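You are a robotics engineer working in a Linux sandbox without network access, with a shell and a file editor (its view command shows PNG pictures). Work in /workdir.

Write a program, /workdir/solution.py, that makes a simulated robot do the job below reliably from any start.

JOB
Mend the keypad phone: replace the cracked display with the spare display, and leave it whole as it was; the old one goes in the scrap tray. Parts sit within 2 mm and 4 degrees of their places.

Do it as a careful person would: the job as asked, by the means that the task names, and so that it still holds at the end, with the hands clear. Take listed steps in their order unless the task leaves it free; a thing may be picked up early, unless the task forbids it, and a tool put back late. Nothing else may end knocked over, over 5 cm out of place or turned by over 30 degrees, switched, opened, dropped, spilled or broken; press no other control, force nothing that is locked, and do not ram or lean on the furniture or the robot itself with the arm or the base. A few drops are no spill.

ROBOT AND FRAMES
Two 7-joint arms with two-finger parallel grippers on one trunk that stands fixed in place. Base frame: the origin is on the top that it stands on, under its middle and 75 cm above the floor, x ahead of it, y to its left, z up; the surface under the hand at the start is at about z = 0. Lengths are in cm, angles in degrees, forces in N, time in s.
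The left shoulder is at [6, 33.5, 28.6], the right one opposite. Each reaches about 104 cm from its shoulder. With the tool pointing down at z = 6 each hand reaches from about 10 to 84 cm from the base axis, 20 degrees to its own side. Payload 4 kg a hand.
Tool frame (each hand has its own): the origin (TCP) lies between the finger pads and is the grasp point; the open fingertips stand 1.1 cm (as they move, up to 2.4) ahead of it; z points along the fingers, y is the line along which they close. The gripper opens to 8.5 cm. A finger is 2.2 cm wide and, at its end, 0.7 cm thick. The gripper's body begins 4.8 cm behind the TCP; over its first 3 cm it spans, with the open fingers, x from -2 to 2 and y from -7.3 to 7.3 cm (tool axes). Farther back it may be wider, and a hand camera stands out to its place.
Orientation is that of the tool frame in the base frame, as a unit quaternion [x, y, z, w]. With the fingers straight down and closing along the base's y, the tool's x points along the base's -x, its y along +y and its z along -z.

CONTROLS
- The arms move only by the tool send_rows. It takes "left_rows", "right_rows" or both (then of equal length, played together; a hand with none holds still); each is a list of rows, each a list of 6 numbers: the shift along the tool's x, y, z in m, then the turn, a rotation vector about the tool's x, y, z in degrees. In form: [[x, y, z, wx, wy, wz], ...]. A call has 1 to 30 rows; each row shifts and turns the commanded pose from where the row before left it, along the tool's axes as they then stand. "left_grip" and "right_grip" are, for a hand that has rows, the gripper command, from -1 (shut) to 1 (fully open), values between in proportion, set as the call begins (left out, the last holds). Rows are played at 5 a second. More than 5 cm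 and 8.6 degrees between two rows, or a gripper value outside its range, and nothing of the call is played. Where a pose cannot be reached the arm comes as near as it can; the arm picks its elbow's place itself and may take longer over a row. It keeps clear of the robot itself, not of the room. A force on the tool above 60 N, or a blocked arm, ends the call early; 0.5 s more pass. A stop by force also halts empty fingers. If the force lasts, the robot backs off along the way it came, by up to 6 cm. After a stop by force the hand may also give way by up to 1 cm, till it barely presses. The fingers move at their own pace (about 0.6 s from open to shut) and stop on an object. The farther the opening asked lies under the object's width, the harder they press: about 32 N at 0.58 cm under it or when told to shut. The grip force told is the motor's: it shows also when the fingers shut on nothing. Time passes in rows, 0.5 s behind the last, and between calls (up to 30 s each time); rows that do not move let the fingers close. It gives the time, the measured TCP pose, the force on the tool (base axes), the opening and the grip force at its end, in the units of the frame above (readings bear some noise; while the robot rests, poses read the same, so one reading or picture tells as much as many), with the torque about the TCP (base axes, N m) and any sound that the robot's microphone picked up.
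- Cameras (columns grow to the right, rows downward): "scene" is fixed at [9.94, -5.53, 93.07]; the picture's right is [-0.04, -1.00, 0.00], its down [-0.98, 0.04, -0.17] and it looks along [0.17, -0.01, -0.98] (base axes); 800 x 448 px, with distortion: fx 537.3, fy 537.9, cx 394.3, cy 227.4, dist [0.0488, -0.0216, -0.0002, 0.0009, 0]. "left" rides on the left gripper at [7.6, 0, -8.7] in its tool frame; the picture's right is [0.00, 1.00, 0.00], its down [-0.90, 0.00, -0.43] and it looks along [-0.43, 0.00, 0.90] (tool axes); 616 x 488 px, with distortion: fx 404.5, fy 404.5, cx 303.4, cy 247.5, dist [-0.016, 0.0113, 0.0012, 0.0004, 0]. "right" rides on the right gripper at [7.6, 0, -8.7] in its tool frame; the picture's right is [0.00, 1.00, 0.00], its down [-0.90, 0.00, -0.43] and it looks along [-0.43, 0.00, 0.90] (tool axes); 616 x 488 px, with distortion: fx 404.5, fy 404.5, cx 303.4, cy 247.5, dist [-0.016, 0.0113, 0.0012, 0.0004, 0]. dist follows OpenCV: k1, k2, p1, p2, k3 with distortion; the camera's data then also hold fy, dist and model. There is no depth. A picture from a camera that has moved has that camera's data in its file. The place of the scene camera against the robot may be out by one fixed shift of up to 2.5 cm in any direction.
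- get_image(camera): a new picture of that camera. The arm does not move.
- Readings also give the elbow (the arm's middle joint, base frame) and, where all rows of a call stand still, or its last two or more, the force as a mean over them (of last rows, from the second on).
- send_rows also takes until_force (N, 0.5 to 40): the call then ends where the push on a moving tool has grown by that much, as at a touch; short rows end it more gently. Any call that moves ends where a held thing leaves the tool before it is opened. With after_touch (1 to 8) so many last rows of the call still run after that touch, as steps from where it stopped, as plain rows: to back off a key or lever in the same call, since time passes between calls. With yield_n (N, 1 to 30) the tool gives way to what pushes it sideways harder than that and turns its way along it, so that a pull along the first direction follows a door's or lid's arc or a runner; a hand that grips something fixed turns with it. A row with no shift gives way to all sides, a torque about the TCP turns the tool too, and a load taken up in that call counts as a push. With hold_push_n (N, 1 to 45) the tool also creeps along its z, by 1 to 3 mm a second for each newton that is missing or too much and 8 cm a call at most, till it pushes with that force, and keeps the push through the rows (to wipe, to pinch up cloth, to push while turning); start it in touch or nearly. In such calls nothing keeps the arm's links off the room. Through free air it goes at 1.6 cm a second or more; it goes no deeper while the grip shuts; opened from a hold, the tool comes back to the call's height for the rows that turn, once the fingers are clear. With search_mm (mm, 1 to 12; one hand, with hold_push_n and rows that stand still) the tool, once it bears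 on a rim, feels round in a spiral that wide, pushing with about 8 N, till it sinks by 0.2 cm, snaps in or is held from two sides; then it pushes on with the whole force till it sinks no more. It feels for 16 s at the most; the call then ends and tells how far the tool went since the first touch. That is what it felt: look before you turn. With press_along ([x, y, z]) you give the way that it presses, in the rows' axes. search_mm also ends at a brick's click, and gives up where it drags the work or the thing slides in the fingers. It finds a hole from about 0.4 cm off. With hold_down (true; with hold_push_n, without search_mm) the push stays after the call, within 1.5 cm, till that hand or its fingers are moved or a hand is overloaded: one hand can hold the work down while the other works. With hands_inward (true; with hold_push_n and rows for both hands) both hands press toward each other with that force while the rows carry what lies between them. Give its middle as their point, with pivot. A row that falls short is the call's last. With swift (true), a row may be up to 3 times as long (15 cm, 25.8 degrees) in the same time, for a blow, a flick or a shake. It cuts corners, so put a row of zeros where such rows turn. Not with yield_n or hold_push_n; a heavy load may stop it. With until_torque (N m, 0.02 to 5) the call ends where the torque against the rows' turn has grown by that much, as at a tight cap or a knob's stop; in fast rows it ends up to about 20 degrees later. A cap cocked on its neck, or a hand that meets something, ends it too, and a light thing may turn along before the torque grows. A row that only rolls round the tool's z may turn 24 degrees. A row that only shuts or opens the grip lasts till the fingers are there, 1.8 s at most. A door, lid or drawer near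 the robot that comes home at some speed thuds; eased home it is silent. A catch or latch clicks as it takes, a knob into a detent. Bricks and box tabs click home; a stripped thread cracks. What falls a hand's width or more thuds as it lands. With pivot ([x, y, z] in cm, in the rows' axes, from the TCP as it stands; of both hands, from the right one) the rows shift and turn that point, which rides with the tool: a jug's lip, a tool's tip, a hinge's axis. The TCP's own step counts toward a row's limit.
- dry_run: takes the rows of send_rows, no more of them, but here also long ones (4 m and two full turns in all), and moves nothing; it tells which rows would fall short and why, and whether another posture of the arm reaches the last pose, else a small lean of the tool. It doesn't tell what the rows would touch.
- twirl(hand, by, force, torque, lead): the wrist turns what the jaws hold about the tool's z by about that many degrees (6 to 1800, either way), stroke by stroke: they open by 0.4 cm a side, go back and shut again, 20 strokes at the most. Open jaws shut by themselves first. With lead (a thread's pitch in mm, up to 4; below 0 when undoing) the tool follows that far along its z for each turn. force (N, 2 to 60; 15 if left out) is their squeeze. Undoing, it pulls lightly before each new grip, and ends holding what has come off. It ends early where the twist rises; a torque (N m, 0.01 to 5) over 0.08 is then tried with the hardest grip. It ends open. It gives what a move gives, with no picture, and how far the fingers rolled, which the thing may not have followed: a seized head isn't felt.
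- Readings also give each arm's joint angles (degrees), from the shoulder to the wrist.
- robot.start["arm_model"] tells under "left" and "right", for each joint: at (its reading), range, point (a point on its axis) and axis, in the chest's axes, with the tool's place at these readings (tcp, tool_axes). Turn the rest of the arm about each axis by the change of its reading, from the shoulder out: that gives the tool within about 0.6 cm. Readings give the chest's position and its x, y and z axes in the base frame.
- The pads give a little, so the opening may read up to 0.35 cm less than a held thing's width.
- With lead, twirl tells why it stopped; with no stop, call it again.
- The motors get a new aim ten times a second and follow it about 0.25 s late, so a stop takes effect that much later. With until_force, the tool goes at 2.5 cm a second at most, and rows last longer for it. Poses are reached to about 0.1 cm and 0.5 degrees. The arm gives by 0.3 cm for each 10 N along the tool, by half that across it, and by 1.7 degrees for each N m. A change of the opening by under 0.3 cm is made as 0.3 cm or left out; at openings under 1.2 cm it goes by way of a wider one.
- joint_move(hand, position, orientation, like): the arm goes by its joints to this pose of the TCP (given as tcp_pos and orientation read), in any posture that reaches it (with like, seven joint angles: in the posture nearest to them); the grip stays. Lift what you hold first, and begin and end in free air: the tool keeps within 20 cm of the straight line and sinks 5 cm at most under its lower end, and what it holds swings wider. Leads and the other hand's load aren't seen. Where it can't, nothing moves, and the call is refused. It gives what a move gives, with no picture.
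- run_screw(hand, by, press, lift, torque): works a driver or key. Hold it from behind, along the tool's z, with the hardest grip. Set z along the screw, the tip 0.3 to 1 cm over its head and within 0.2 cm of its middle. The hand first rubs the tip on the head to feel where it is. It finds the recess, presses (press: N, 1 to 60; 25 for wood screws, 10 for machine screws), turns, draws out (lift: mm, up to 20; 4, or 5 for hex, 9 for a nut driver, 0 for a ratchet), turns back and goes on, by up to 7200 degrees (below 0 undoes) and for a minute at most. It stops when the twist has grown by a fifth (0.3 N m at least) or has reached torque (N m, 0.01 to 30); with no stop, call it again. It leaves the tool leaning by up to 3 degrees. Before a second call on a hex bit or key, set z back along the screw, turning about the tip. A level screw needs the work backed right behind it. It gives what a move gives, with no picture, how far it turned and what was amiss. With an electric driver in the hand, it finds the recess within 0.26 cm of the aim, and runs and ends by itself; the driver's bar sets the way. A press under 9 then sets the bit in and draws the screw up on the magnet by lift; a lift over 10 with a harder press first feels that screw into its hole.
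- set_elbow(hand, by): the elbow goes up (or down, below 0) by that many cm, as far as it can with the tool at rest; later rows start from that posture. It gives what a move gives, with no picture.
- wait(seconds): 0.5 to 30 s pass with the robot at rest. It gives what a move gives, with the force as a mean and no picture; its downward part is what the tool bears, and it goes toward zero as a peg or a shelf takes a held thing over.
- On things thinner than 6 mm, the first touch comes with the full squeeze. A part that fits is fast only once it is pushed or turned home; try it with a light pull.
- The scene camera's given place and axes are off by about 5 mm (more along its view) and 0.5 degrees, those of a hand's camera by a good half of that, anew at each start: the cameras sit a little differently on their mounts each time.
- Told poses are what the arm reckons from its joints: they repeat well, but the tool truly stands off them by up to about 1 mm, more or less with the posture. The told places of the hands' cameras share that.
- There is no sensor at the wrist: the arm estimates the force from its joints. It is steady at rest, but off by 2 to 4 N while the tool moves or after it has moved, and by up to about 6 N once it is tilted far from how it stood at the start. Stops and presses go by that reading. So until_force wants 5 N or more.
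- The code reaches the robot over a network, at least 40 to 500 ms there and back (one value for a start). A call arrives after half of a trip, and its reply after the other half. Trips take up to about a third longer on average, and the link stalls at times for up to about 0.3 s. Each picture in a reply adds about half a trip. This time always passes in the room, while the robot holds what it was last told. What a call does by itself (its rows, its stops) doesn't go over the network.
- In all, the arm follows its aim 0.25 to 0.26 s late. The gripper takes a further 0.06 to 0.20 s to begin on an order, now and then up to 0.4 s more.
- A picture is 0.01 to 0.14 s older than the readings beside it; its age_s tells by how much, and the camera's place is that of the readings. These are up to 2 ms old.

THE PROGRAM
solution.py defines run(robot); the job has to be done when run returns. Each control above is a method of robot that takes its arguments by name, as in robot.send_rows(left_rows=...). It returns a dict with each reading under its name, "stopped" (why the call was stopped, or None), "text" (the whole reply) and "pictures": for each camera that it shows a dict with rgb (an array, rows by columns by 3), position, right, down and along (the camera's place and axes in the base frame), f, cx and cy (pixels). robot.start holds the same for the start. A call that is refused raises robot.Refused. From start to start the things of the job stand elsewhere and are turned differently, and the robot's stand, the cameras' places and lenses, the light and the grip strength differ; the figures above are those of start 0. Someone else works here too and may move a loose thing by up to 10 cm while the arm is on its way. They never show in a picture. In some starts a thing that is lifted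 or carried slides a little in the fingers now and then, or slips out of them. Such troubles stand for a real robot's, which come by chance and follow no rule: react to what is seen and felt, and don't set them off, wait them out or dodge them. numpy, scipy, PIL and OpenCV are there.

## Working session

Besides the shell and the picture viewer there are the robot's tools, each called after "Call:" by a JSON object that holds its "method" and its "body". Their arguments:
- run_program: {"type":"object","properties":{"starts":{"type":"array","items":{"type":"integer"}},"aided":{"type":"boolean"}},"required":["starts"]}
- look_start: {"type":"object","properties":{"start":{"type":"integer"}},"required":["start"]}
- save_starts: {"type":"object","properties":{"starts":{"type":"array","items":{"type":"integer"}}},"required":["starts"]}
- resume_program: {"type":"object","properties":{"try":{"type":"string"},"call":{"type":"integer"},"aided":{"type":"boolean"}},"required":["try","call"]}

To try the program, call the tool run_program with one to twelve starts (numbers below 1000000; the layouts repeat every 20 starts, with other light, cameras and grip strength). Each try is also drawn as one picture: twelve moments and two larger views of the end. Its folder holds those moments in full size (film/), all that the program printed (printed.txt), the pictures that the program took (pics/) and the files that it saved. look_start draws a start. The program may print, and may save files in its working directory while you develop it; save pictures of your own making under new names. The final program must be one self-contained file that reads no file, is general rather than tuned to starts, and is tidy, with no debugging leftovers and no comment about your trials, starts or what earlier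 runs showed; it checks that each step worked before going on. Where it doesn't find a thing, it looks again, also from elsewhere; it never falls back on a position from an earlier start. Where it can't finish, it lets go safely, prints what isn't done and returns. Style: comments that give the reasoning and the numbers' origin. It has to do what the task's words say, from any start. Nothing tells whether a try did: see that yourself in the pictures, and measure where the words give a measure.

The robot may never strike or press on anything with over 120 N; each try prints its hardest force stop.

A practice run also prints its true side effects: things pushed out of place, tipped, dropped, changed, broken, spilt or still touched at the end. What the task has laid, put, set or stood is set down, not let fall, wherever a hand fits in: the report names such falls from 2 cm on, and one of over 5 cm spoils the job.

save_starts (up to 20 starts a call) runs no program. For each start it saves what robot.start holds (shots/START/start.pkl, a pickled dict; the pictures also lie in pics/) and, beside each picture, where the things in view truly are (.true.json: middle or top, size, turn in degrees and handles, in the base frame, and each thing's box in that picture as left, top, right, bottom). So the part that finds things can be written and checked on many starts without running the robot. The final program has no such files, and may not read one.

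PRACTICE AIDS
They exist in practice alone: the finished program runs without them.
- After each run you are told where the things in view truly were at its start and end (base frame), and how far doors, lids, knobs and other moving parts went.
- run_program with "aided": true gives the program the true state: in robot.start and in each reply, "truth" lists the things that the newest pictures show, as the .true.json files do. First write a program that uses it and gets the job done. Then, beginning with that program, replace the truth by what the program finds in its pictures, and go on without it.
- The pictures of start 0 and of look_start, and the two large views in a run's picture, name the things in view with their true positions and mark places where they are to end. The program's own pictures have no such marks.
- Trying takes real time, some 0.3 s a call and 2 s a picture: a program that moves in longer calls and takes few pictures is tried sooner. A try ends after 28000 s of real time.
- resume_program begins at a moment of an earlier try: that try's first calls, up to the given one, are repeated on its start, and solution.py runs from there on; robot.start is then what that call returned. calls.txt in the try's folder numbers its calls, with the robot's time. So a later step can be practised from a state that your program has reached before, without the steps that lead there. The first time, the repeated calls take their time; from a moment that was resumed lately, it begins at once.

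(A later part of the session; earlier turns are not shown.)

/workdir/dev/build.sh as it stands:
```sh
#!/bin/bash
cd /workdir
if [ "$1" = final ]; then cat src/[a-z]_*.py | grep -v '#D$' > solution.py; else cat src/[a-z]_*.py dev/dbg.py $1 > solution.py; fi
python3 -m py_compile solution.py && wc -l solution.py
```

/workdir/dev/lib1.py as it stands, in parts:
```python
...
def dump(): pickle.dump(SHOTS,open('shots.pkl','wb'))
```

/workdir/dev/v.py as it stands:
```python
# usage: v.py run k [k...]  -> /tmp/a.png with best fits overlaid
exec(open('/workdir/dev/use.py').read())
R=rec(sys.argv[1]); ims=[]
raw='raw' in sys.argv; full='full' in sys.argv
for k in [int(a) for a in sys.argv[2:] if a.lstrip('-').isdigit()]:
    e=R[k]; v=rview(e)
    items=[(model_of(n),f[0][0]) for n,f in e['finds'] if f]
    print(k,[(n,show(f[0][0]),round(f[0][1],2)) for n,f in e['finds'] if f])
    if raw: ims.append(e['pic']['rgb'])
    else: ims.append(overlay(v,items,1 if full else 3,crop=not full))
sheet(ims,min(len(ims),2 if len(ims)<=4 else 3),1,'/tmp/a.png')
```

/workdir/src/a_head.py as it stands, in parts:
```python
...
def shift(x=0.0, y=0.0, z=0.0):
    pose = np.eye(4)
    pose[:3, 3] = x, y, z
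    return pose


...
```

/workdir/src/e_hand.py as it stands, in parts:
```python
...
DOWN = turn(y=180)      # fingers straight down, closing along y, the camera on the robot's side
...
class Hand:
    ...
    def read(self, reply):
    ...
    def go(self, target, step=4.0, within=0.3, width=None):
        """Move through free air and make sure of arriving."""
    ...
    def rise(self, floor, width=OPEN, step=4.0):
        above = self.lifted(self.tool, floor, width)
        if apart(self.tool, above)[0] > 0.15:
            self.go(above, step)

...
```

```bash
cd /workdir; cat runs/017_start1/printed.txt | tail -n +14
```

```text
STEP take off the cover [call 33 t 37.1]
    #11 c36 COVER ['0.97/1.00', '0.09/1.00', '0.08/1.00']
  located cover [28.843 -5.023  2.637 -0.231 -0.131 -0.176] TRUE [28.8, -5.0, 2.2] 0 t0
  at grip [ 0.013  0.013 -0.023  0.114 -0.229 -0.062] False [-3.  -1.6 -0.2]
  gripped 5.0 33.4 [-3.  -1.5  0.2]
    < heard: pop >
    #12 c42 COVER ['0.93/0.95']
  hold [ 0.028  0.015 -0.076 -0.297 -0.698 -0.012] 5.0 TRUE [28.8, -5.0, 3.7] 0 t0
take off the cover: the cover slipped out of the fingers
STEP take off the cover [call 44 t 49.9]
    #13 c48 COVER ['0.85/1.00', '0.85/1.00', '0.85/1.00']
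    #14 c50 COVER ['0.78/1.00', '0.77/1.00', '0.75/1.00']
  located cover [29.253  8.852  1.476 13.786  1.669  6.249] TRUE [29.1, 9.0, 1.2] 7 t15
  at grip [ 0.069  0.06   0.018  0.115 -0.172  0.022] False [ 1.3  0.  -1.1]
  gripped 5.0 33.0 [-0.1  0.7  0.4]
    #15 c57 COVER ['0.95/0.94']
  hold [ 0.068  0.006 -0.37  -0.346  1.167 -0.19 ] 4.88 TRUE [29.2, 9.1, 4.3] 6 t14
    #16 c61 COVER ['0.87/0.94']
  hold [ 0.067  0.005 -0.362 -0.346  1.214 -0.222] 4.88 TRUE [29.6, 23.5, 3.9] 5 t1
  lowered True [-0.002  0.062  0.016 -0.047  0.055 -0.068] [-1.9  1.4  2.1]
    #17 c68 COVER ['0.70/1.00', '0.69/1.00', '0.69/1.00']
  located cover [29.69  23.694  1.452 -8.742 -0.579  4.753] TRUE [29.6, 23.6, 1.1] 5 t8
    #18 c70 COVER ['0.71/1.00', '0.71/1.00', '0.71/1.00']
  located cover [29.666 23.692  1.467 -8.969 -0.618  4.737] TRUE [29.6, 23.6, 1.1] 5 t8
STEP take off the keypad [call 70 t 80.8]
    #19 c73 KEYPAD ['0.98/1.00', '0.60/1.00', '0.24/0.77']
  located keypad [26.242 -4.975  2.708 -0.345 -0.39  -0.357] TRUE [26.2, -5.0, 2.3] 0 t0
  at grip [-0.018 -0.065  0.017  0.001  0.458  0.1  ] False [-1.9 -1.4 -1.3]
  gripped 3.64 31.9 [-2.2 -1.3  0.4]
  stretch [1.001 0.961] 3.64 31.9
    #21 c80 KEYPAD ['0.90/0.91']
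  hold [ 0.024 -0.002  0.049  0.045 -0.722  0.108] 3.64 TRUE [26.2, -5.0, 3.7] 0 t0
    #22 c83 KEYPAD ['0.95/0.91']
  hold [ 0.023 -0.002  0.051  0.021 -0.788  0.11 ] 3.64 TRUE [31.5, 17.4, 3.8] 5 t0
  lowered True [-0.068  0.05   0.058  0.157 -0.22  -0.079] [-2.   0.9 -1. ]
    #23 c90 KEYPAD ['0.98/1.00', '0.50/1.00', '0.16/1.00']
  located keypad [31.46  17.446  1.798 -0.253 -0.452  4.362] TRUE [31.4, 17.4, 1.4] 5 t0
STEP take off the bezel [call 90 t 103.8]
    #24 c92 BEZEL ['0.98/1.00', '0.44/1.00', '0.43/1.00']
  located bezel [31.542 -4.967  2.443 -0.014 -0.584 -0.098] TRUE [31.2, -5.0, 2.2] 0 t0
  at grip [ 0.012  0.027 -0.044  0.     0.115 -0.098] False [-2.5 -0.1 -0.3]
  gripped 3.24 2.2 [-1.3 -0.6  7.4]
take off the bezel: the fingers closed badly on the bezel
STEP take off the bezel [call 96 t 112.4]
    #25 c100 BEZEL ['0.98/1.00', '0.44/0.81', '0.34/1.00']
  located bezel [31.562 -5.014  2.373 -0.079 -0.439 -0.155] TRUE [31.2, -5.0, 2.2] 0 t0
  at grip [ 0.052  0.014 -0.005  0.115 -0.    -0.155] False [-2.1 -0.2  0.9]
  gripped 4.28 33.3 [-2.4 -0.1  1.2]
    < heard: pop >
    #26 c106 BEZEL ['0.88/0.77', '0.86/0.77', '0.70/0.81']
  hold [ 0.033  0.006  0.081 -0.567 -0.096 -0.456] 4.28 TRUE [31.2, -5.0, 3.7] 0 t0
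    #27 c109 BEZEL ['0.95/0.77']
  hold [ 0.024 -0.004  0.107  0.093 -0.466 -0.222] 4.28 TRUE [31.7, 11.3, 3.6] 5 t1
  lowered True [-0.035  0.043  0.06   0.111 -0.008 -0.068] [-0.8 -1.1 -1.1]
    #28 c116 BEZEL ['0.98/1.00', '0.32/1.00', '0.30/1.00']
  located bezel [31.981 11.29   1.172  6.077 -0.168  4.4  ] TRUE [31.6, 11.3, 1.0] 5 t6
    #29 c118 BEZEL ['0.98/1.00', '0.37/1.00', '0.25/1.00']
  located bezel [32.002 11.28   1.148  6.14  -0.282  4.387] TRUE [31.6, 11.3, 1.0] 5 t6
STEP put the cracked display in the scrap tray [call 118 t 133.4]
    #30 c121 DISPLAY ['0.95/1.00', '0.52/0.88', '0.41/1.00']
  located cracked display [31.516 -4.985  2.406 -0.066 -0.135 -0.669] TRUE [31.5, -5.0, 2.2] -1 t0
  at grip [-0.023  0.065 -0.004  0.115 -0.001  0.019] False [-1.  -0.4  0.7]
  gripped 3.6 32.7 [-1.  -0.9  1.2]
put the cracked display in the scrap tray: the cracked display slipped out of the fingers
STEP put the cracked display in the scrap tray [call 125 t 142.3]
    #31 c129 DISPLAY ['0.95/1.00', '0.95/1.00', '0.73/1.00']
    #32 c131 DISPLAY ['0.96/1.00', '0.58/0.88', '0.24/0.88']
  located cracked display [31.494 -5.024  2.369 -0.202 -0.089 -0.544] TRUE [31.5, -5.0, 2.2] 0 t0
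  at grip [ 0.015  0.003 -0.001  0.002  0.344  0.028] False [-2.8 -0.6  0.2]
  gripped 3.6 32.7 [-1.9 -0.1  2.8]
put the cracked display in the scrap tray: the cracked display slipped out of the fingers
STEP put the cracked display in the scrap tray [call 136 t 154.8]
    #33 c140 DISPLAY ['0.94/1.00', '0.94/1.00', '0.73/1.00']
    #34 c142 DISPLAY ['0.96/1.00', '0.58/0.88', '0.25/1.00']
  located cracked display [31.513 -5.015  2.356 -0.013 -0.253 -0.682] TRUE [31.5, -5.0, 2.2] -1 t0
  at grip [ 0.003 -0.005 -0.004  0.114 -0.115 -0.109] False [-1.3 -1.6 -1.5]
  gripped 3.6 32.5 [-2.2 -1.1  1.6]
    #35 c148 DISPLAY ['0.97/1.00']
  hold [-0.027  0.001 -0.111 -0.249  0.013 -0.145] 3.6 TRUE [31.4, -5.0, 3.5] -1 t0
    #36 c150 DISPLAY ['0.97/1.00']
  hold [-0.026  0.    -0.113 -0.217 -0.015 -0.142] 3.6 TRUE [25.3, -22.3, 3.4] 0 t0
    #36 c150 TRAY ['0.95/0.74', '0.21/0.66', '0.15/0.73']
  lowered True [ 0.004 -0.07   0.023  0.012 -0.243 -0.074] [-0.8 -0.7 -0.1]
    #37 c156 DISPLAY ['0.93/1.00', '0.32/0.94', '0.07/1.00']
  located cracked display [ 25.244 -22.402   0.812   0.326  -0.204  -0.703] TRUE [25.2, -22.4, 0.6] 0 t0
STEP fit the spare display [call 156 t 177.5]
    #38 c158 DISPLAY ['0.97/1.00', '0.07/1.00']
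  located spare display [21.878 12.198  1.525 -0.07  -0.218  4.864] TRUE [21.8, 12.2, 1.3] 5 t0
  at grip [-0.016 -0.069 -0.035 -0.234  0.105 -0.066] False [-0.3  0.   0.9]
  gripped 3.6 33.1 [ 0.5 -1.1  0.6]
    #39 c164 DISPLAY ['0.97/0.92']
  hold [-0.066  0.003  0.055 -1.893 -0.303 -0.084] 3.6 TRUE [21.8, 12.2, 3.5] 5 t2
    #40 c166 DISPLAY ['0.97/0.92']
  hold [-0.062  0.004  0.053 -1.899 -0.276 -0.093] 3.6 TRUE [31.5, -5.1, 3.7] 0 t0
    #40 c166 PHONE ['0.95/1.00']
  on phone [-0.022 -0.113  1.568 -0.083 -0.123  0.067] [0.116 1.568] phone [28.851 -5.024  1.957  0.017 -0.033 -0.392]
    #41 c168 DISPLAY ['0.97/0.92']
  hold [-0.061  0.003  0.052 -1.901 -0.269 -0.091] 3.6 TRUE [31.6, -5.0, 2.9] 0 t1
    #41 c168 PHONE ['0.99/1.00']
  on phone [0.034 0.017 0.767 0.021 0.308 0.101] [0.035 0.767] phone [28.829 -4.983  1.909  0.023  0.003 -0.53 ]
    #42 c170 DISPLAY ['0.97/0.92']
  hold [-0.061  0.003  0.052 -1.89  -0.283 -0.086] 3.6 TRUE [31.6, -5.0, 2.5] 0 t0
    #42 c170 PHONE ['0.94/1.00']
  on phone [ 0.027 -0.008  0.366 -0.145 -0.281  0.131] [0.033 0.366] phone [28.826 -4.975  1.919 -0.026  0.004 -0.564]
    #43 c172 DISPLAY ['0.97/0.92']
  hold [-0.062  0.003  0.053 -1.888 -0.272 -0.091] 3.6 TRUE [31.5, -5.0, 2.4] 0 t0
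    #43 c172 PHONE ['0.97/1.00']
  on phone [-0.081  0.029  0.353 -0.044  0.188  0.082] [0.085 0.353] phone [28.847 -5.001  1.934 -0.012  0.006 -0.514]
    #44 c174 DISPLAY ['0.97/0.92']
  hold [-0.061  0.003  0.053 -1.885 -0.274 -0.096] 3.6 TRUE [31.6, -5.0, 2.3] 0 t0
    #44 c174 PHONE ['0.98/1.00']
  on phone [ 0.051 -0.023  0.25  -0.022  0.187  0.109] [0.053 0.25 ] phone [28.846 -4.987  1.917 -0.032  0.004 -0.545]
    #45 c176 DISPLAY ['0.97/0.92']
  hold [-0.061  0.004  0.052 -1.894 -0.275 -0.096] 3.6 TRUE [31.5, -5.0, 2.5] -1 t0
    #45 c176 PHONE ['0.99/1.00']
  on phone [-0.017  0.026  0.381  0.28  -0.362 -0.404] [0.044 0.381] phone [28.843 -4.996  1.944  0.002 -0.011 -0.501]
    #46 c178 DISPLAY ['0.97/0.92']
  hold [-0.061  0.004  0.052 -1.912 -0.279 -0.105] 3.6 TRUE [31.5, -5.0, 2.4] 0 t0
    #46 c178 PHONE ['0.98/1.00']
  on phone [-0.02   0.023  0.274 -0.079  0.218  0.06 ] [0.024 0.274] phone [28.847 -4.985  1.93  -0.002 -0.032 -0.506]
    #47 c180 DISPLAY ['0.97/0.92']
  hold [-0.061  0.004  0.053 -1.893 -0.271 -0.098] 3.6 TRUE [31.5, -5.0, 2.3] 0 t0
    #47 c180 PHONE ['0.98/1.00']
  on phone [-0.006  0.002  0.237 -0.08   0.182  0.09 ] [0.01  0.237] phone [28.852 -4.982  1.93   0.017  0.013 -0.529]
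  touched [-1.8  0.1  3. ]
    #48 c184 DISPLAY ['0.97/1.00']
  located spare display [31.487 -4.973  2.368 -0.294 -0.205 -0.516] TRUE [31.5, -5.0, 2.2] 0 t0
    #48 c184 PHONE ['0.99/1.00']
  on phone [-0.056  0.029  0.066 -0.297 -0.228 -0.1  ] [0.057 0.066] phone [28.835 -4.983  1.914  0.004  0.022 -0.416]
STEP fit the bezel [call 184 t 203.1]
    #49 c186 BEZEL ['0.98/1.00', '0.30/1.00', '0.26/1.00']
  located bezel [31.987 11.307  1.156  6.176 -0.2    4.373] TRUE [31.6, 11.3, 1.0] 5 t6
  at grip [ 0.028  0.008  0.008 -0.001 -0.367 -0.118] False [ 0.  -3.  -0.6]
  gripped 4.28 33.1 [-0.1 -2.6 -0.9]
    #50 c195 BEZEL ['0.94/0.78']
  hold [-0.007 -0.002  0.065  0.038  0.186 -0.095] 4.28 TRUE [31.6, 11.3, 3.9] 5 t6
    #51 c197 BEZEL ['0.81/0.78']
  hold [ 0.008  0.005  0.038 -0.214  0.402 -0.313] 4.28 TRUE [31.2, -5.0, 3.5] 0 t1
    #51 c197 PHONE ['0.98/1.00']
  on phone [-0.038 -0.018  1.353 -0.138  0.321 -0.298] [0.052 1.353] phone [28.855 -4.981  1.938  0.039 -0.033 -0.473]
    #52 c199 BEZEL ['0.82/0.78']
  hold [ 0.083  0.029 -0.074 -0.741 -0.588 -0.717] 4.28 TRUE [31.3, -4.9, 3.0] 0 t1
    #52 c199 PHONE ['0.98/1.00']
  on phone [ 0.126  0.092  0.709 -0.492 -0.894 -0.526] [0.153 0.709] phone [28.852 -4.99   1.911 -0.016 -0.037 -0.538]
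    #53 c201 BEZEL ['0.92/0.78']
  hold [ 0.024 -0.003  0.016 -0.121  0.168 -0.202] 4.28 TRUE [31.1, -5.0, 3.1] 0 t2
    #53 c201 PHONE ['0.96/1.00']
  on phone [-0.074 -0.004  0.894  0.388  0.87   0.487] [0.099 0.894] phone [28.83  -4.984  1.946 -0.056 -0.013 -0.458]
    #54 c203 BEZEL ['0.84/0.79']
  hold [ 0.102  0.023 -0.098 -0.352 -0.699 -0.41 ] 4.28 TRUE [31.2, -5.0, 2.5] 0 t0
    #54 c203 PHONE ['0.97/1.00']
  on phone [ 0.07  -0.007  0.133 -0.114 -1.156 -0.092] [0.083 0.133] phone [28.832 -5.002  1.894 -0.004 -0.    -0.435]
    #55 c205 BEZEL ['0.79/0.79']
  hold [ 0.139  0.029 -0.153 -0.37  -1.034 -0.441] 4.28 TRUE [31.2, -5.0, 2.7] 0 t2
    #55 c205 PHONE ['0.97/1.00']
  on phone [ 0.093  0.027  0.349  0.241 -0.344 -0.182] [0.103 0.349] phone [28.845 -5.009  1.951 -0.041  0.001 -0.377]
    #56 c207 BEZEL ['0.82/0.79']
  hold [ 0.131  0.027 -0.14  -0.333 -0.955 -0.449] 4.28 TRUE [31.1, -5.0, 2.7] 0 t2
    #56 c207 PHONE ['0.98/1.00']
  on phone [-0.027  0.026  0.315 -0.183 -0.11  -0.2  ] [0.034 0.315] phone [28.843 -4.999  1.946 -0.039 -0.042 -0.362]
    #57 c209 BEZEL ['0.80/0.79']
  hold [ 0.157  0.033 -0.177 -0.429 -1.247 -0.455] 4.28 TRUE [31.1, -5.1, 2.6] 0 t2
    #57 c209 PHONE ['0.94/1.00']
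  on phone [ 0.068 -0.02   0.177 -0.31  -0.365 -0.151] [0.076 0.177] phone [28.84  -5.003  1.909 -0.007  0.034 -0.416]
  touched [-3.7 -0.7  0.7]
    #58 c212 BEZEL ['0.78/0.80']
  hold [ 0.173  0.036 -0.199 -0.545 -1.418 -0.54 ] 4.28 TRUE [31.0, -5.1, 2.7] 0 t2
    #58 c212 PHONE ['0.98/1.00']
  on phone [-0.011 -0.001  0.271 -0.269 -0.036  0.296] [0.022 0.272] phone [28.857 -5.021  1.92  -0.047 -0.009 -0.259]
    #59 c214 BEZEL ['0.78/0.80']
  hold [ 0.23   0.049 -0.282 -0.595 -2.015 -0.623] 4.28 TRUE [31.1, -5.1, 2.6] 1 t2
    #59 c214 PHONE ['0.98/1.00']
  on phone [ 0.15  -0.062  0.069 -0.337 -0.635  0.213] [0.163 0.069] phone [28.842 -5.005  1.929 -0.024 -0.007 -0.26 ]
  touched [-1.8 -0.5 -0.9]
    #60 c217 BEZEL ['0.79/0.79']
  hold [ 0.174  0.037 -0.201 -0.41  -1.426 -0.445] 4.28 TRUE [31.0, -5.1, 2.8] 0 t3
    #60 c217 PHONE ['0.97/1.00']
  on phone [-0.061 -0.026  0.337  0.622  0.553 -0.292] [0.077 0.338] phone [28.849 -4.983  1.912 -0.009 -0.027 -0.159]
    #61 c219 BEZEL ['0.98/0.78']
  hold [ 0.003  0.005  0.049 -0.277  0.344 -0.33 ] 4.28 TRUE [31.0, -5.0, 2.8] 0 t2
    #61 c219 PHONE ['0.98/1.00']
  on phone [-0.165  0.039  0.599  0.091  2.056  0.339] [0.195 0.599] phone [28.846 -4.985  1.936 -0.034  0.007 -0.205]
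    #62 c221 BEZEL ['0.98/0.78']
  hold [ 0.008  0.002  0.04  -0.252  0.272 -0.245] 4.28 TRUE [31.2, -5.1, 2.5] 0 t0
    #62 c221 PHONE ['0.98/1.00']
  on phone [-0.031 -0.012  0.311 -0.002 -0.238  0.372] [0.043 0.311] phone [28.872 -5.085  1.901 -0.018 -0.062 -0.504]
    #63 c223 BEZEL ['0.87/0.78']
  hold [ 0.067  0.017 -0.051 -0.424 -0.42  -0.386] 4.28 TRUE [31.2, -5.1, 2.5] 0 t0
    #63 c223 PHONE ['0.99/1.00']
  on phone [ 0.029 -0.025  0.256 -0.174 -0.93  -0.578] [0.059 0.256] phone [28.867 -5.034  1.931 -0.02   0.054 -0.154]
    #64 c225 BEZEL ['0.98/0.79']
  hold [ 0.016 -0.008  0.028 -0.028  0.185 -0.169] 4.28 TRUE [31.2, -5.0, 2.6] 0 t2
    #64 c225 PHONE ['0.98/1.00']
  on phone [-0.037  0.016  0.348  0.26   0.973  0.173] [0.051 0.348] phone [28.861 -5.047  1.925 -0.063  0.015 -0.226]
    #65 c227 BEZEL ['0.98/0.78']
  hold [ 0.016  0.001  0.027 -0.228  0.201 -0.23 ] 4.28 TRUE [31.2, -5.0, 2.6] 0 t1
    #65 c227 PHONE ['0.97/1.00']
  on phone [-0.006 -0.014  0.353 -0.114 -0.036 -0.006] [0.015 0.353] phone [28.844 -5.007  1.909  0.001  0.008 -0.109]
    #66 c229 BEZEL ['0.98/0.78']
  hold [-0.014  0.     0.069 -0.101  0.431 -0.179] 4.28 TRUE [31.3, -5.1, 2.3] 0 t1
    #66 c229 PHONE ['0.99/1.00']
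  on phone [ 0.018 -0.032  0.169  0.023  0.209  0.178] [0.04  0.169] phone [28.86  -5.038  1.914 -0.01  -0.008 -0.127]
  touched [-1.7 -0.5  0.2]
    < heard: snap >
  pushed [-1.6 -1.8  0.6] heard: snap [ 0.041 -0.002 -0.021  0.023  0.095  0.178]
  eased [-1.4 -2.1  0.6]
  press touch [-1.3  0.1  1.3] [ 0.114 -0.     0.071 -0.334  0.007  0.356]
  pressed [-2.5 -1.7  2.8] heard: snap [ 0.108 -0.086  0.073  0.01  -0.336  0.127]
    #67 c240 BEZEL ['0.98/1.00', '0.24/1.00', '0.22/1.00']
  located bezel [31.603 -5.019  2.38   0.022 -0.26  -0.198] TRUE [31.3, -5.0, 2.2] 0 t0
    #67 c240 PHONE ['0.95/1.00']
  on phone [ 0.003 -0.004 -0.002  0.026 -0.237  0.12 ] [ 0.01  -0.002] phone [28.904 -5.     1.938 -0.003 -0.023 -0.318]
STEP fit the keypad [call 240 t 256.9]
    #68 c242 KEYPAD ['0.98/1.00', '0.55/1.00', '0.12/1.00']
  located keypad [31.481 17.39   1.777 -0.304 -0.459  4.403] TRUE [31.4, 17.4, 1.4] 5 t0
  at grip [ 0.081  0.006  0.045  0.11   0.119 -0.069] False [-0.2  0.3  0.4]
  gripped 3.64 31.7 [-0.9  0.9  4. ]
  stretch [1.001 0.957] 3.64 31.7
    #70 c251 KEYPAD ['0.91/0.91']
  hold [ 0.012 -0.001  0.008  0.598 -0.168 -0.059] 3.64 TRUE [31.5, 17.4, 3.7] 5 t1
    #71 c253 KEYPAD ['0.93/0.91']
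  hold [ 0.016 -0.002 -0.001  0.519 -0.185 -0.098] 3.64 TRUE [26.2, -5.0, 3.6] 0 t0
    #71 c253 PHONE ['0.94/0.48']
  on phone [-0.05   0.024  1.287  0.079  0.381 -0.321] [0.066 1.287] phone [28.907 -5.063  1.939 -0.021 -0.224 -0.236]
    #72 c255 KEYPAD ['0.92/0.91']
  hold [ 0.017 -0.001 -0.002  0.564 -0.328 -0.092] 3.64 TRUE [26.2, -5.0, 3.2] 0 t0
    #72 c255 PHONE ['0.98/0.50']
  on phone [-0.031 -0.01   0.835 -0.081 -0.283  0.222] [0.036 0.835] phone [28.923 -5.025  1.966 -0.041 -0.16  -0.197]
    #73 c257 KEYPAD ['0.91/0.91']
  hold [ 0.017 -0.001 -0.002  0.568 -0.217 -0.092] 3.64 TRUE [26.3, -5.0, 2.6] 0 t0
    #73 c257 PHONE ['0.95/0.54']
  on phone [-0.009  0.025  0.241  0.073  0.262 -0.285] [0.039 0.241] phone [28.932 -5.034  1.959  0.034 -0.138 -0.266]
    #74 c259 KEYPAD ['0.91/0.91']
  hold [ 0.016 -0.001 -0.     0.582 -0.311 -0.089] 3.64 TRUE [26.3, -5.0, 2.7] 0 t0
    #74 c259 PHONE ['0.99/0.54']
  on phone [ 0.048  0.034  0.345 -0.026 -0.261  0.207] [0.059 0.345] phone [28.88  -4.992  1.957  0.036 -0.164 -0.18 ]
    #75 c261 KEYPAD ['0.92/0.91']
  hold [ 0.016 -0.002 -0.001  0.563 -0.311 -0.098] 3.64 TRUE [26.3, -5.1, 2.7] 0 t0
    #75 c261 PHONE ['0.96/0.53']
  on phone [-0.011 -0.101  0.375  0.173  0.214 -0.287] [0.112 0.375] phone [28.889 -5.031  1.963 -0.071 -0.068 -0.271]
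    #76 c263 KEYPAD ['0.91/0.91']
  hold [ 0.016 -0.001 -0.001  0.571 -0.319 -0.097] 3.64 TRUE [26.3, -4.9, 2.6] 0 t0
    #76 c263 PHONE ['0.97/0.55']
  on phone [-0.011  0.1    0.25  -0.065 -0.296  0.19 ] [0.108 0.25 ] phone [28.889 -5.034  1.941 -0.05  -0.138 -0.169]
    #77 c265 KEYPAD ['0.91/0.91']
  hold [ 0.017 -0.001 -0.001  0.556 -0.305 -0.101] 3.64 TRUE [26.2, -5.0, 2.7] 0 t0
    #77 c265 PHONE ['0.98/0.54']
  on phone [-0.057 -0.033  0.366  0.116  0.17  -0.385] [0.073 0.366] phone [28.89  -5.043  1.965 -0.021 -0.134 -0.175]
    #78 c267 KEYPAD ['0.91/0.91']
  hold [ 0.017 -0.001 -0.002  0.571 -0.308 -0.096] 3.64 TRUE [26.3, -5.0, 2.6] 0 t0
    #78 c267 PHONE ['0.99/0.54']
  on phone [ 0.063 -0.02   0.313  0.051 -0.247  0.196] [0.073 0.313] phone [28.898 -5.     1.959 -0.052 -0.176 -0.176]
    #79 c269 KEYPAD ['0.95/0.91']
  hold [ 0.017 -0.001 -0.002  0.569 -0.296 -0.095] 3.64 TRUE [26.2, -5.0, 2.7] 0 t1
    #79 c269 PHONE ['0.98/0.54']
  on phone [-0.066 -0.015  0.326 -0.465  0.374  0.21 ] [0.079 0.326] phone [28.887 -5.016  1.968  0.001 -0.214 -0.304]
    #80 c271 KEYPAD ['0.91/0.91']
  hold [ 0.019 -0.002 -0.005  0.545 -0.235 -0.103] 3.64 TRUE [26.3, -5.0, 2.4] 0 t0
    #80 c271 PHONE ['0.94/0.55']
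  on phone [-0.011 -0.004  0.035 -0.258  0.317  0.243] [0.024 0.035] phone [28.907 -5.016  1.975  0.    -0.209 -0.23 ]
  touched [-0.8 -1.2  0.3]
    #81 c275 KEYPAD ['0.97/1.00', '0.56/0.81', '0.41/1.00']
  located keypad [26.275 -5.002  2.706 -0.092 -0.327 -0.11 ] TRUE [26.2, -5.0, 2.3] 0 t0
    #81 c275 PHONE ['0.93/0.56']
  on phone [-0.016 -0.     0.008 -0.054 -0.256  0.117] [0.017 0.008] phone [28.899 -5.013  1.955 -0.037 -0.071 -0.227]
STEP fit the cover [call 275 t 286.2]
    #82 c277 COVER ['0.67/1.00', '0.66/1.00', '0.66/1.00']
  located cover [29.697 23.664  1.442 -8.737 -0.701  4.766] TRUE [29.6, 23.6, 1.1] 5 t8
  at grip [ 0.004  0.058 -0.005  0.099  0.021  0.059] False [-1.3 -1.6 -0.6]
  gripped 5.0 33.2 [-2.4 -3.1 -2.2]
    #83 c283 COVER ['0.80/0.94']
  hold [-0.157 -0.008  0.027  0.46   0.127 -0.016] 5.0 TRUE [29.4, 23.6, 4.2] 5 t8
    #84 c285 COVER ['0.96/0.94']
  hold [-0.151  0.008 -0.001  0.362  0.007 -0.079] 5.0 TRUE [28.9, -5.0, 3.6] 0 t0
    #84 c285 PHONE ['0.88/0.65']
  on phone [ 0.084  0.024  1.416 -0.138  0.103 -0.174] [0.09  1.416] phone [28.919 -5.027  1.954  0.042 -0.098 -0.134]
    #85 c287 COVER ['0.93/0.94']
  hold [-0.158  0.002  0.012  0.322 -0.002 -0.139] 5.0 TRUE [28.9, -5.0, 3.0] 0 t0
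    #85 c287 PHONE ['0.90/0.56']
  on phone [ 0.038 -0.021  0.838  0.197 -0.297  0.37 ] [0.058 0.838] phone [28.865 -4.966  1.954 -0.103 -0.048 -0.28 ]
    #86 c289 COVER ['0.97/0.94']
  hold [-0.152  0.006 -0.007  0.104 -0.154 -0.189] 5.0 TRUE [28.8, -5.0, 2.5] 0 t0
    #86 c289 PHONE ['0.85/0.47']
  on phone [-0.031  0.01   0.287 -0.359 -0.362 -0.194] [0.035 0.287] phone [28.88  -4.99   1.927 -0.11   0.092 -0.223]
    #87 c291 COVER ['0.82/0.94']
  hold [-0.154  0.     0.016  0.393 -0.037 -0.18 ] 5.0 TRUE [28.8, -5.0, 2.4] 0 t0
    #87 c291 PHONE ['0.82/0.40']
  on phone [-0.012 -0.014  0.148 -0.146  0.065 -0.204] [0.037 0.148] phone [28.894 -5.025  1.959 -0.149 -0.219 -0.204]
  touched [-1.9 -0.8  0.8]
  pushed [-1.6 -0.4  2. ]  [ 0.029 -0.048  0.148  0.082  0.41  -0.205]
  eased [-1.6 -0.5  1.6]
  press touch [-2.2  0.2  0.8] [ 0.036 -0.127  0.122  0.147  0.563 -0.254]
    < heard: snap >
  pressed [-3.1 -1.   2.5] heard: snap [ 0.049 -0.138  0.022  0.377  0.22  -0.14 ]
    #88 c302 COVER ['0.93/1.00', '0.10/0.90', '0.08/1.00']
  located cover [28.893 -5.01   2.659  0.26  -0.124 -0.231] TRUE [28.8, -5.0, 2.2] 0 t0
    #88 c302 PHONE ['0.80/0.38']
  on phone [-0.034  0.001  0.044  0.298 -0.024 -0.034] [0.035 0.044] phone [28.928 -5.011  1.975 -0.039 -0.1   -0.197]
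END calls 304 pictures 89 t 326.5
```

```bash
cd /workdir; python3 dev/v.py 017 82 40 57 31; sed -n 120,128p runs/017_start1/calls.txt | cut -c1-250
```

```text
82 [('COVER', array([29.697, 23.664,  1.442, -8.737, -0.701,  4.766]), np.float64(0.67))]
40 [('DISPLAY', array([31.534, -5.156,  3.914, -0.067, -0.156, -0.325]), np.float64(0.97)), ('PHONE', array([28.851, -5.024,  1.957,  0.017, -0.033, -0.392]), np.float64(0.95))]
57 [('BEZEL', array([31.604, -5.043,  2.528, -0.319, -0.329, -0.568]), np.float64(0.8)), ('PHONE', array([28.84 , -5.003,  1.909, -0.007,  0.034, -0.416]), np.float64(0.94))]
31 [('DISPLAY', array([31.556, -5.017,  2.349,  0.027, -0.046, -0.454]), np.float64(0.95))]
120 136.2 s send_rows
121 136.4 s get_image
122 137.8 s send_rows
123 139.5 s send_rows
124 141.2 s send_rows
125 142.3 s send_rows
126 143.3 s send_rows
127 143.5 s dry_run
128 144.8 s send_rows
```

View /tmp/a.png

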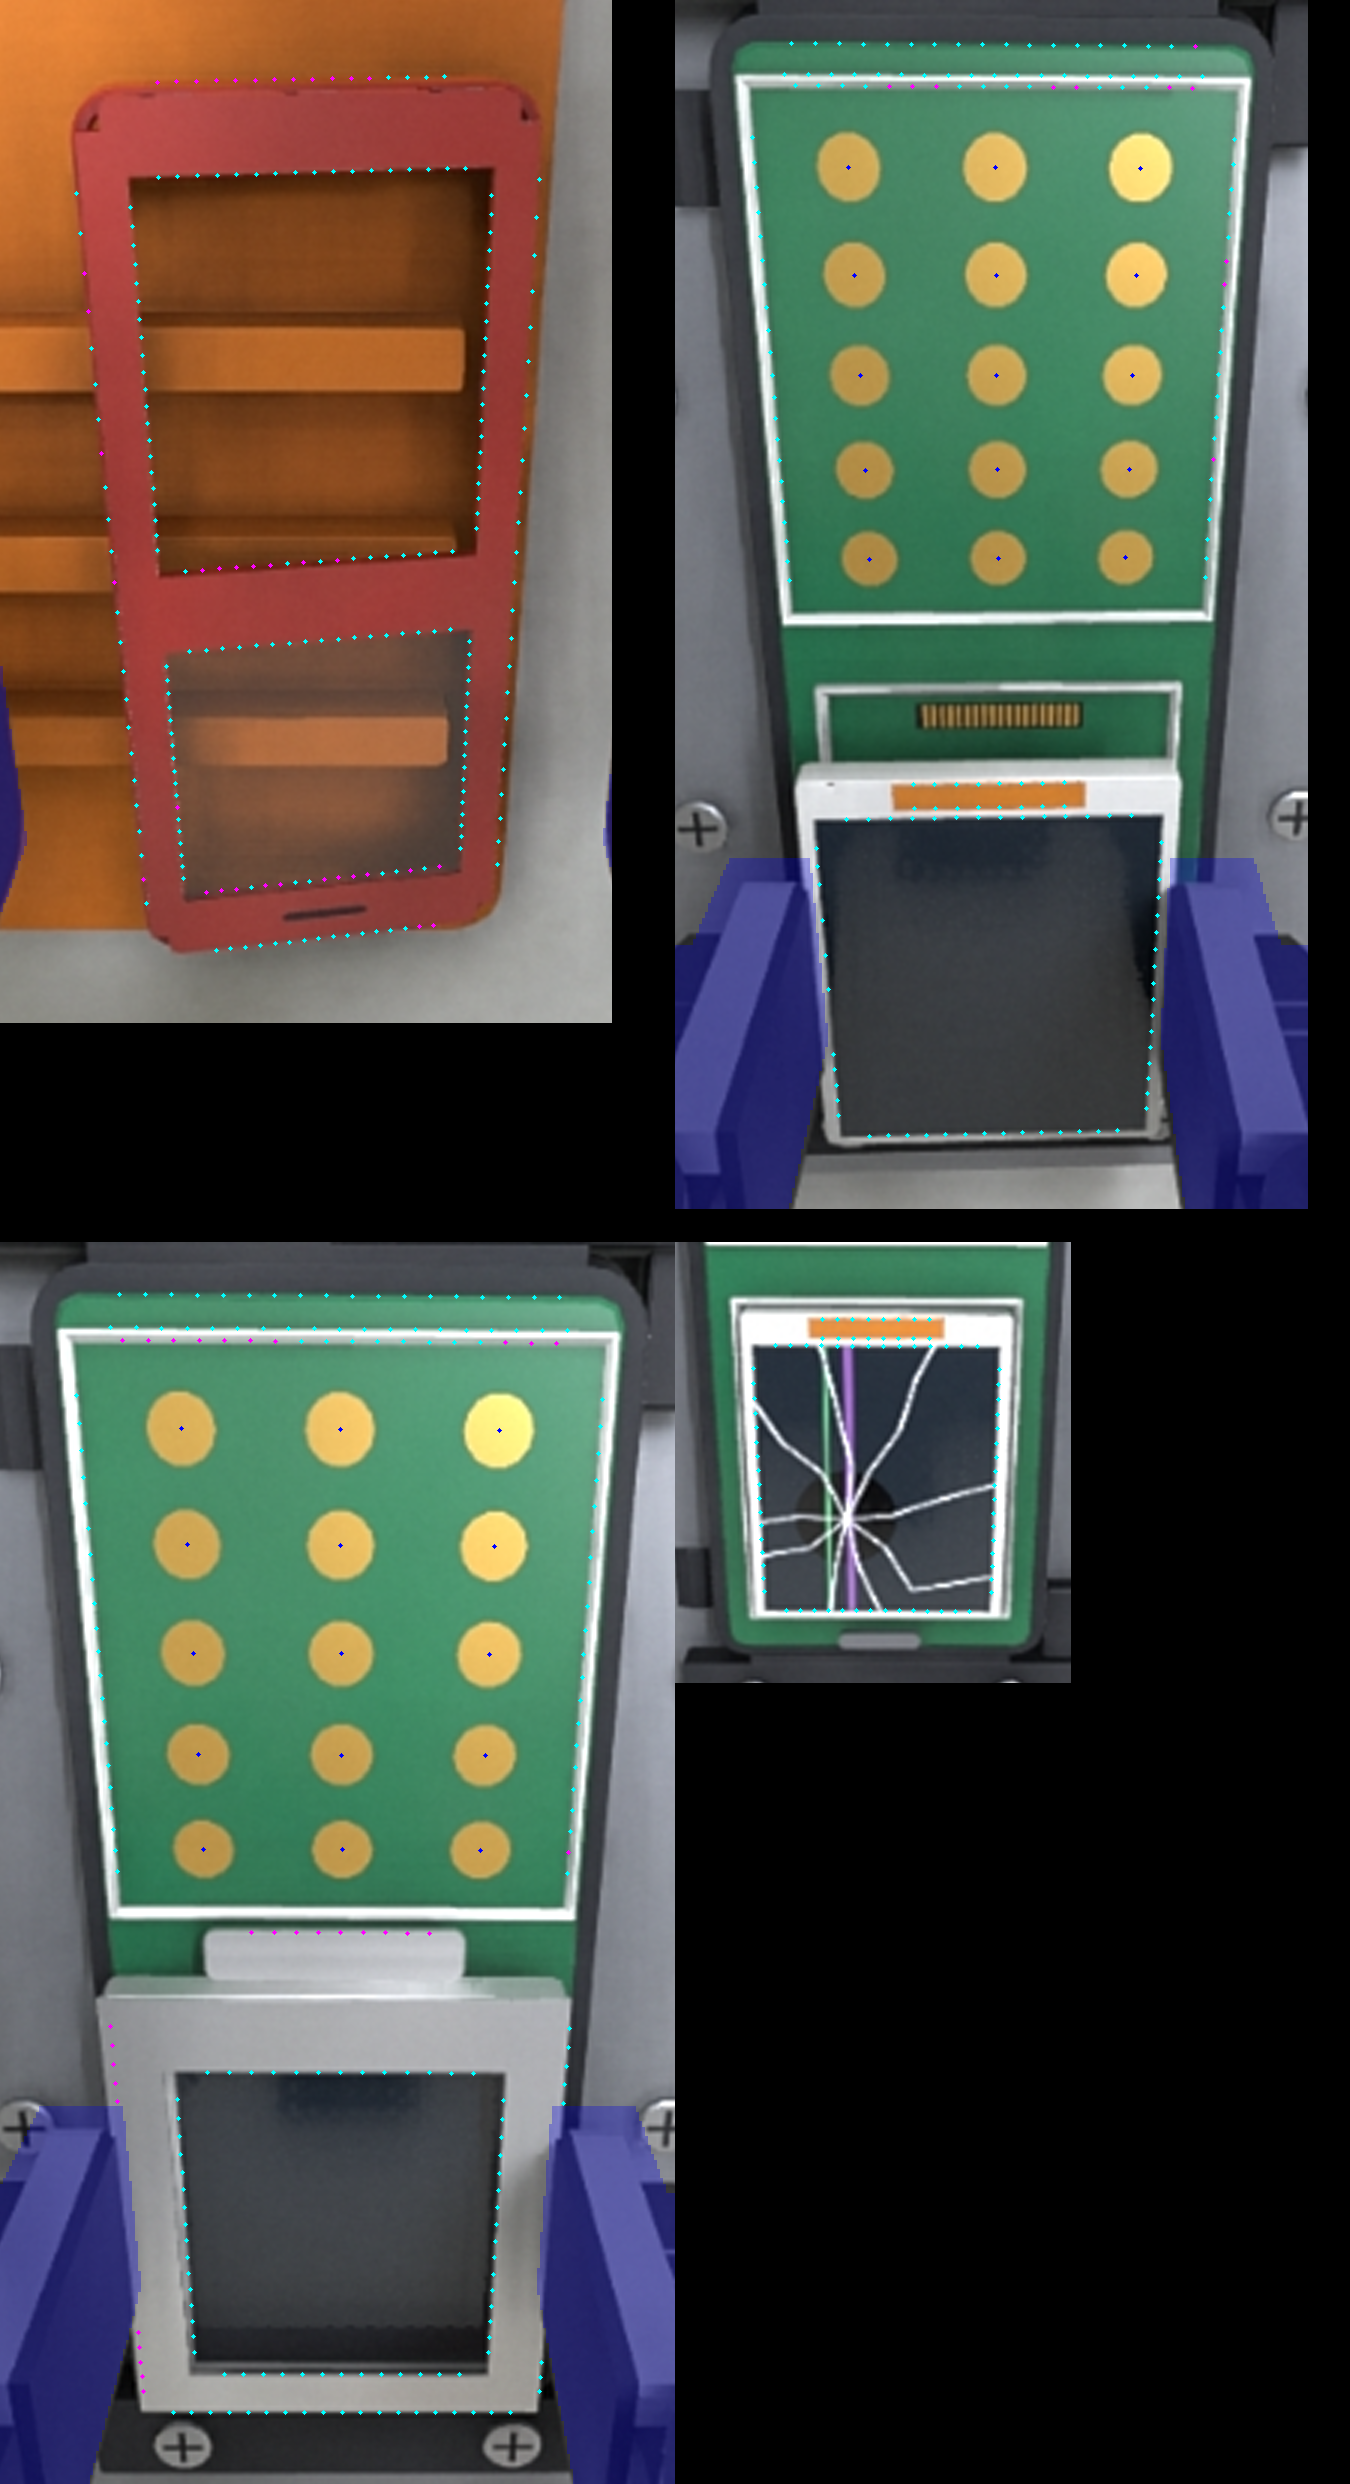

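```bash
cd /workdir; cat > dev/x1.py <<'E'

def run(robot):
    rng=np.random.default_rng(1)
    r=Hand(robot,'right'); r.rise(33); r.go(shift(28,-42,34)@DOWN,within=1)
    h=Hand(robot,'left'); h.rise(33); h.go(shift(28,5,34)@DOWN,within=1); h.go(shift(29,-5,8)@DOWN,within=1)
    L=[]
    def do(tag,rows):
        o=robot.send_rows(left_rows=rows); h.read(o); L.append((tag,rows,h.tool.copy(),o['left_joint angles'],o['t']))
    do('still',[[0]*6]*3)
    for mode in ('one','three','tail'):
        for i in range(40):
            d=rng.normal(size=3); d*=rng.choice([.02,.05,.1,.2])/np.linalg.norm(d)/100
            row=[*map(float,d),0,0,0]
            do(mode,{'one':[row],'three':[[x/3 for x in row]]*3,'tail':[row]+[[0]*6]*4}[mode])
    for i in range(6): do('still',[[0]*6])
    for i in range(12):
        d=rng.normal(size=2)*.05/100
        do('up',[[float(d[0]),float(d[1]),-.004,0,0,0]]); do('down',[[0,0,.001,0,0,0]]*4)
    pickle.dump(L,open('servo.pkl','wb'))
E
dev/build.sh dev/x1.py
```

```text
1067 solution.py
```

Call:
{"method": "run_program", "body": {"starts": [1], "aided": true}}

```text
start 1: the program ran to its end; ended at 186 s after 155 calls; force stops 0; side effects: none; picture: runs/018_start1/film.png
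truly, at the start (base frame, cm): spare display middle [21.8, 12.2, 1.3], turned -85.0 degrees; keypad middle [26.2, -5.0, 2.3], turned -90.0 degrees; display bezel middle [31.3, -5.0, 2.2], turned -90.0 degrees; phone cover middle [28.8, -5.0, 2.2], turned -90.0 degrees; cracked display middle [31.5, -5.0, 2.2], turned -90.0 degrees; scrap top [25.2, -22.2, 0.4], turned -66.0 degrees; leaflet middle [55.9, -4.3, 13.3], turned -85.0 degrees; parts mat middle [26.9, 17.1, 0.6], turned -85.0 degrees; keypad phone middle [28.8, -5.0, 1.5], turned -90.0 degrees; scrap tray middle [25.2, -22.2, 1.1], turned -66.0 degrees
truly, at the end (base frame, cm): spare display middle [21.8, 12.2, 1.3], turned -85.0 degrees; keypad middle [26.2, -5.0, 2.3], turned -90.0 degrees; display bezel middle [31.3, -5.0, 2.2], turned -90.0 degrees; phone cover middle [28.8, -5.0, 2.2], turned -90.0 degrees; cracked display middle [31.5, -5.0, 2.2], turned -90.0 degrees; scrap top [25.2, -22.2, 0.4], turned -66.0 degrees; keypad phone middle [28.8, -5.0, 1.5], turned -90.0 degrees; scrap tray middle [25.2, -22.2, 1.1], turned -66.0 degrees; parts mat middle [26.9, 17.1, 0.6], turned -85.0 degrees; leaflet middle [55.9, -4.3, 13.3], turned -85.0 degrees
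```

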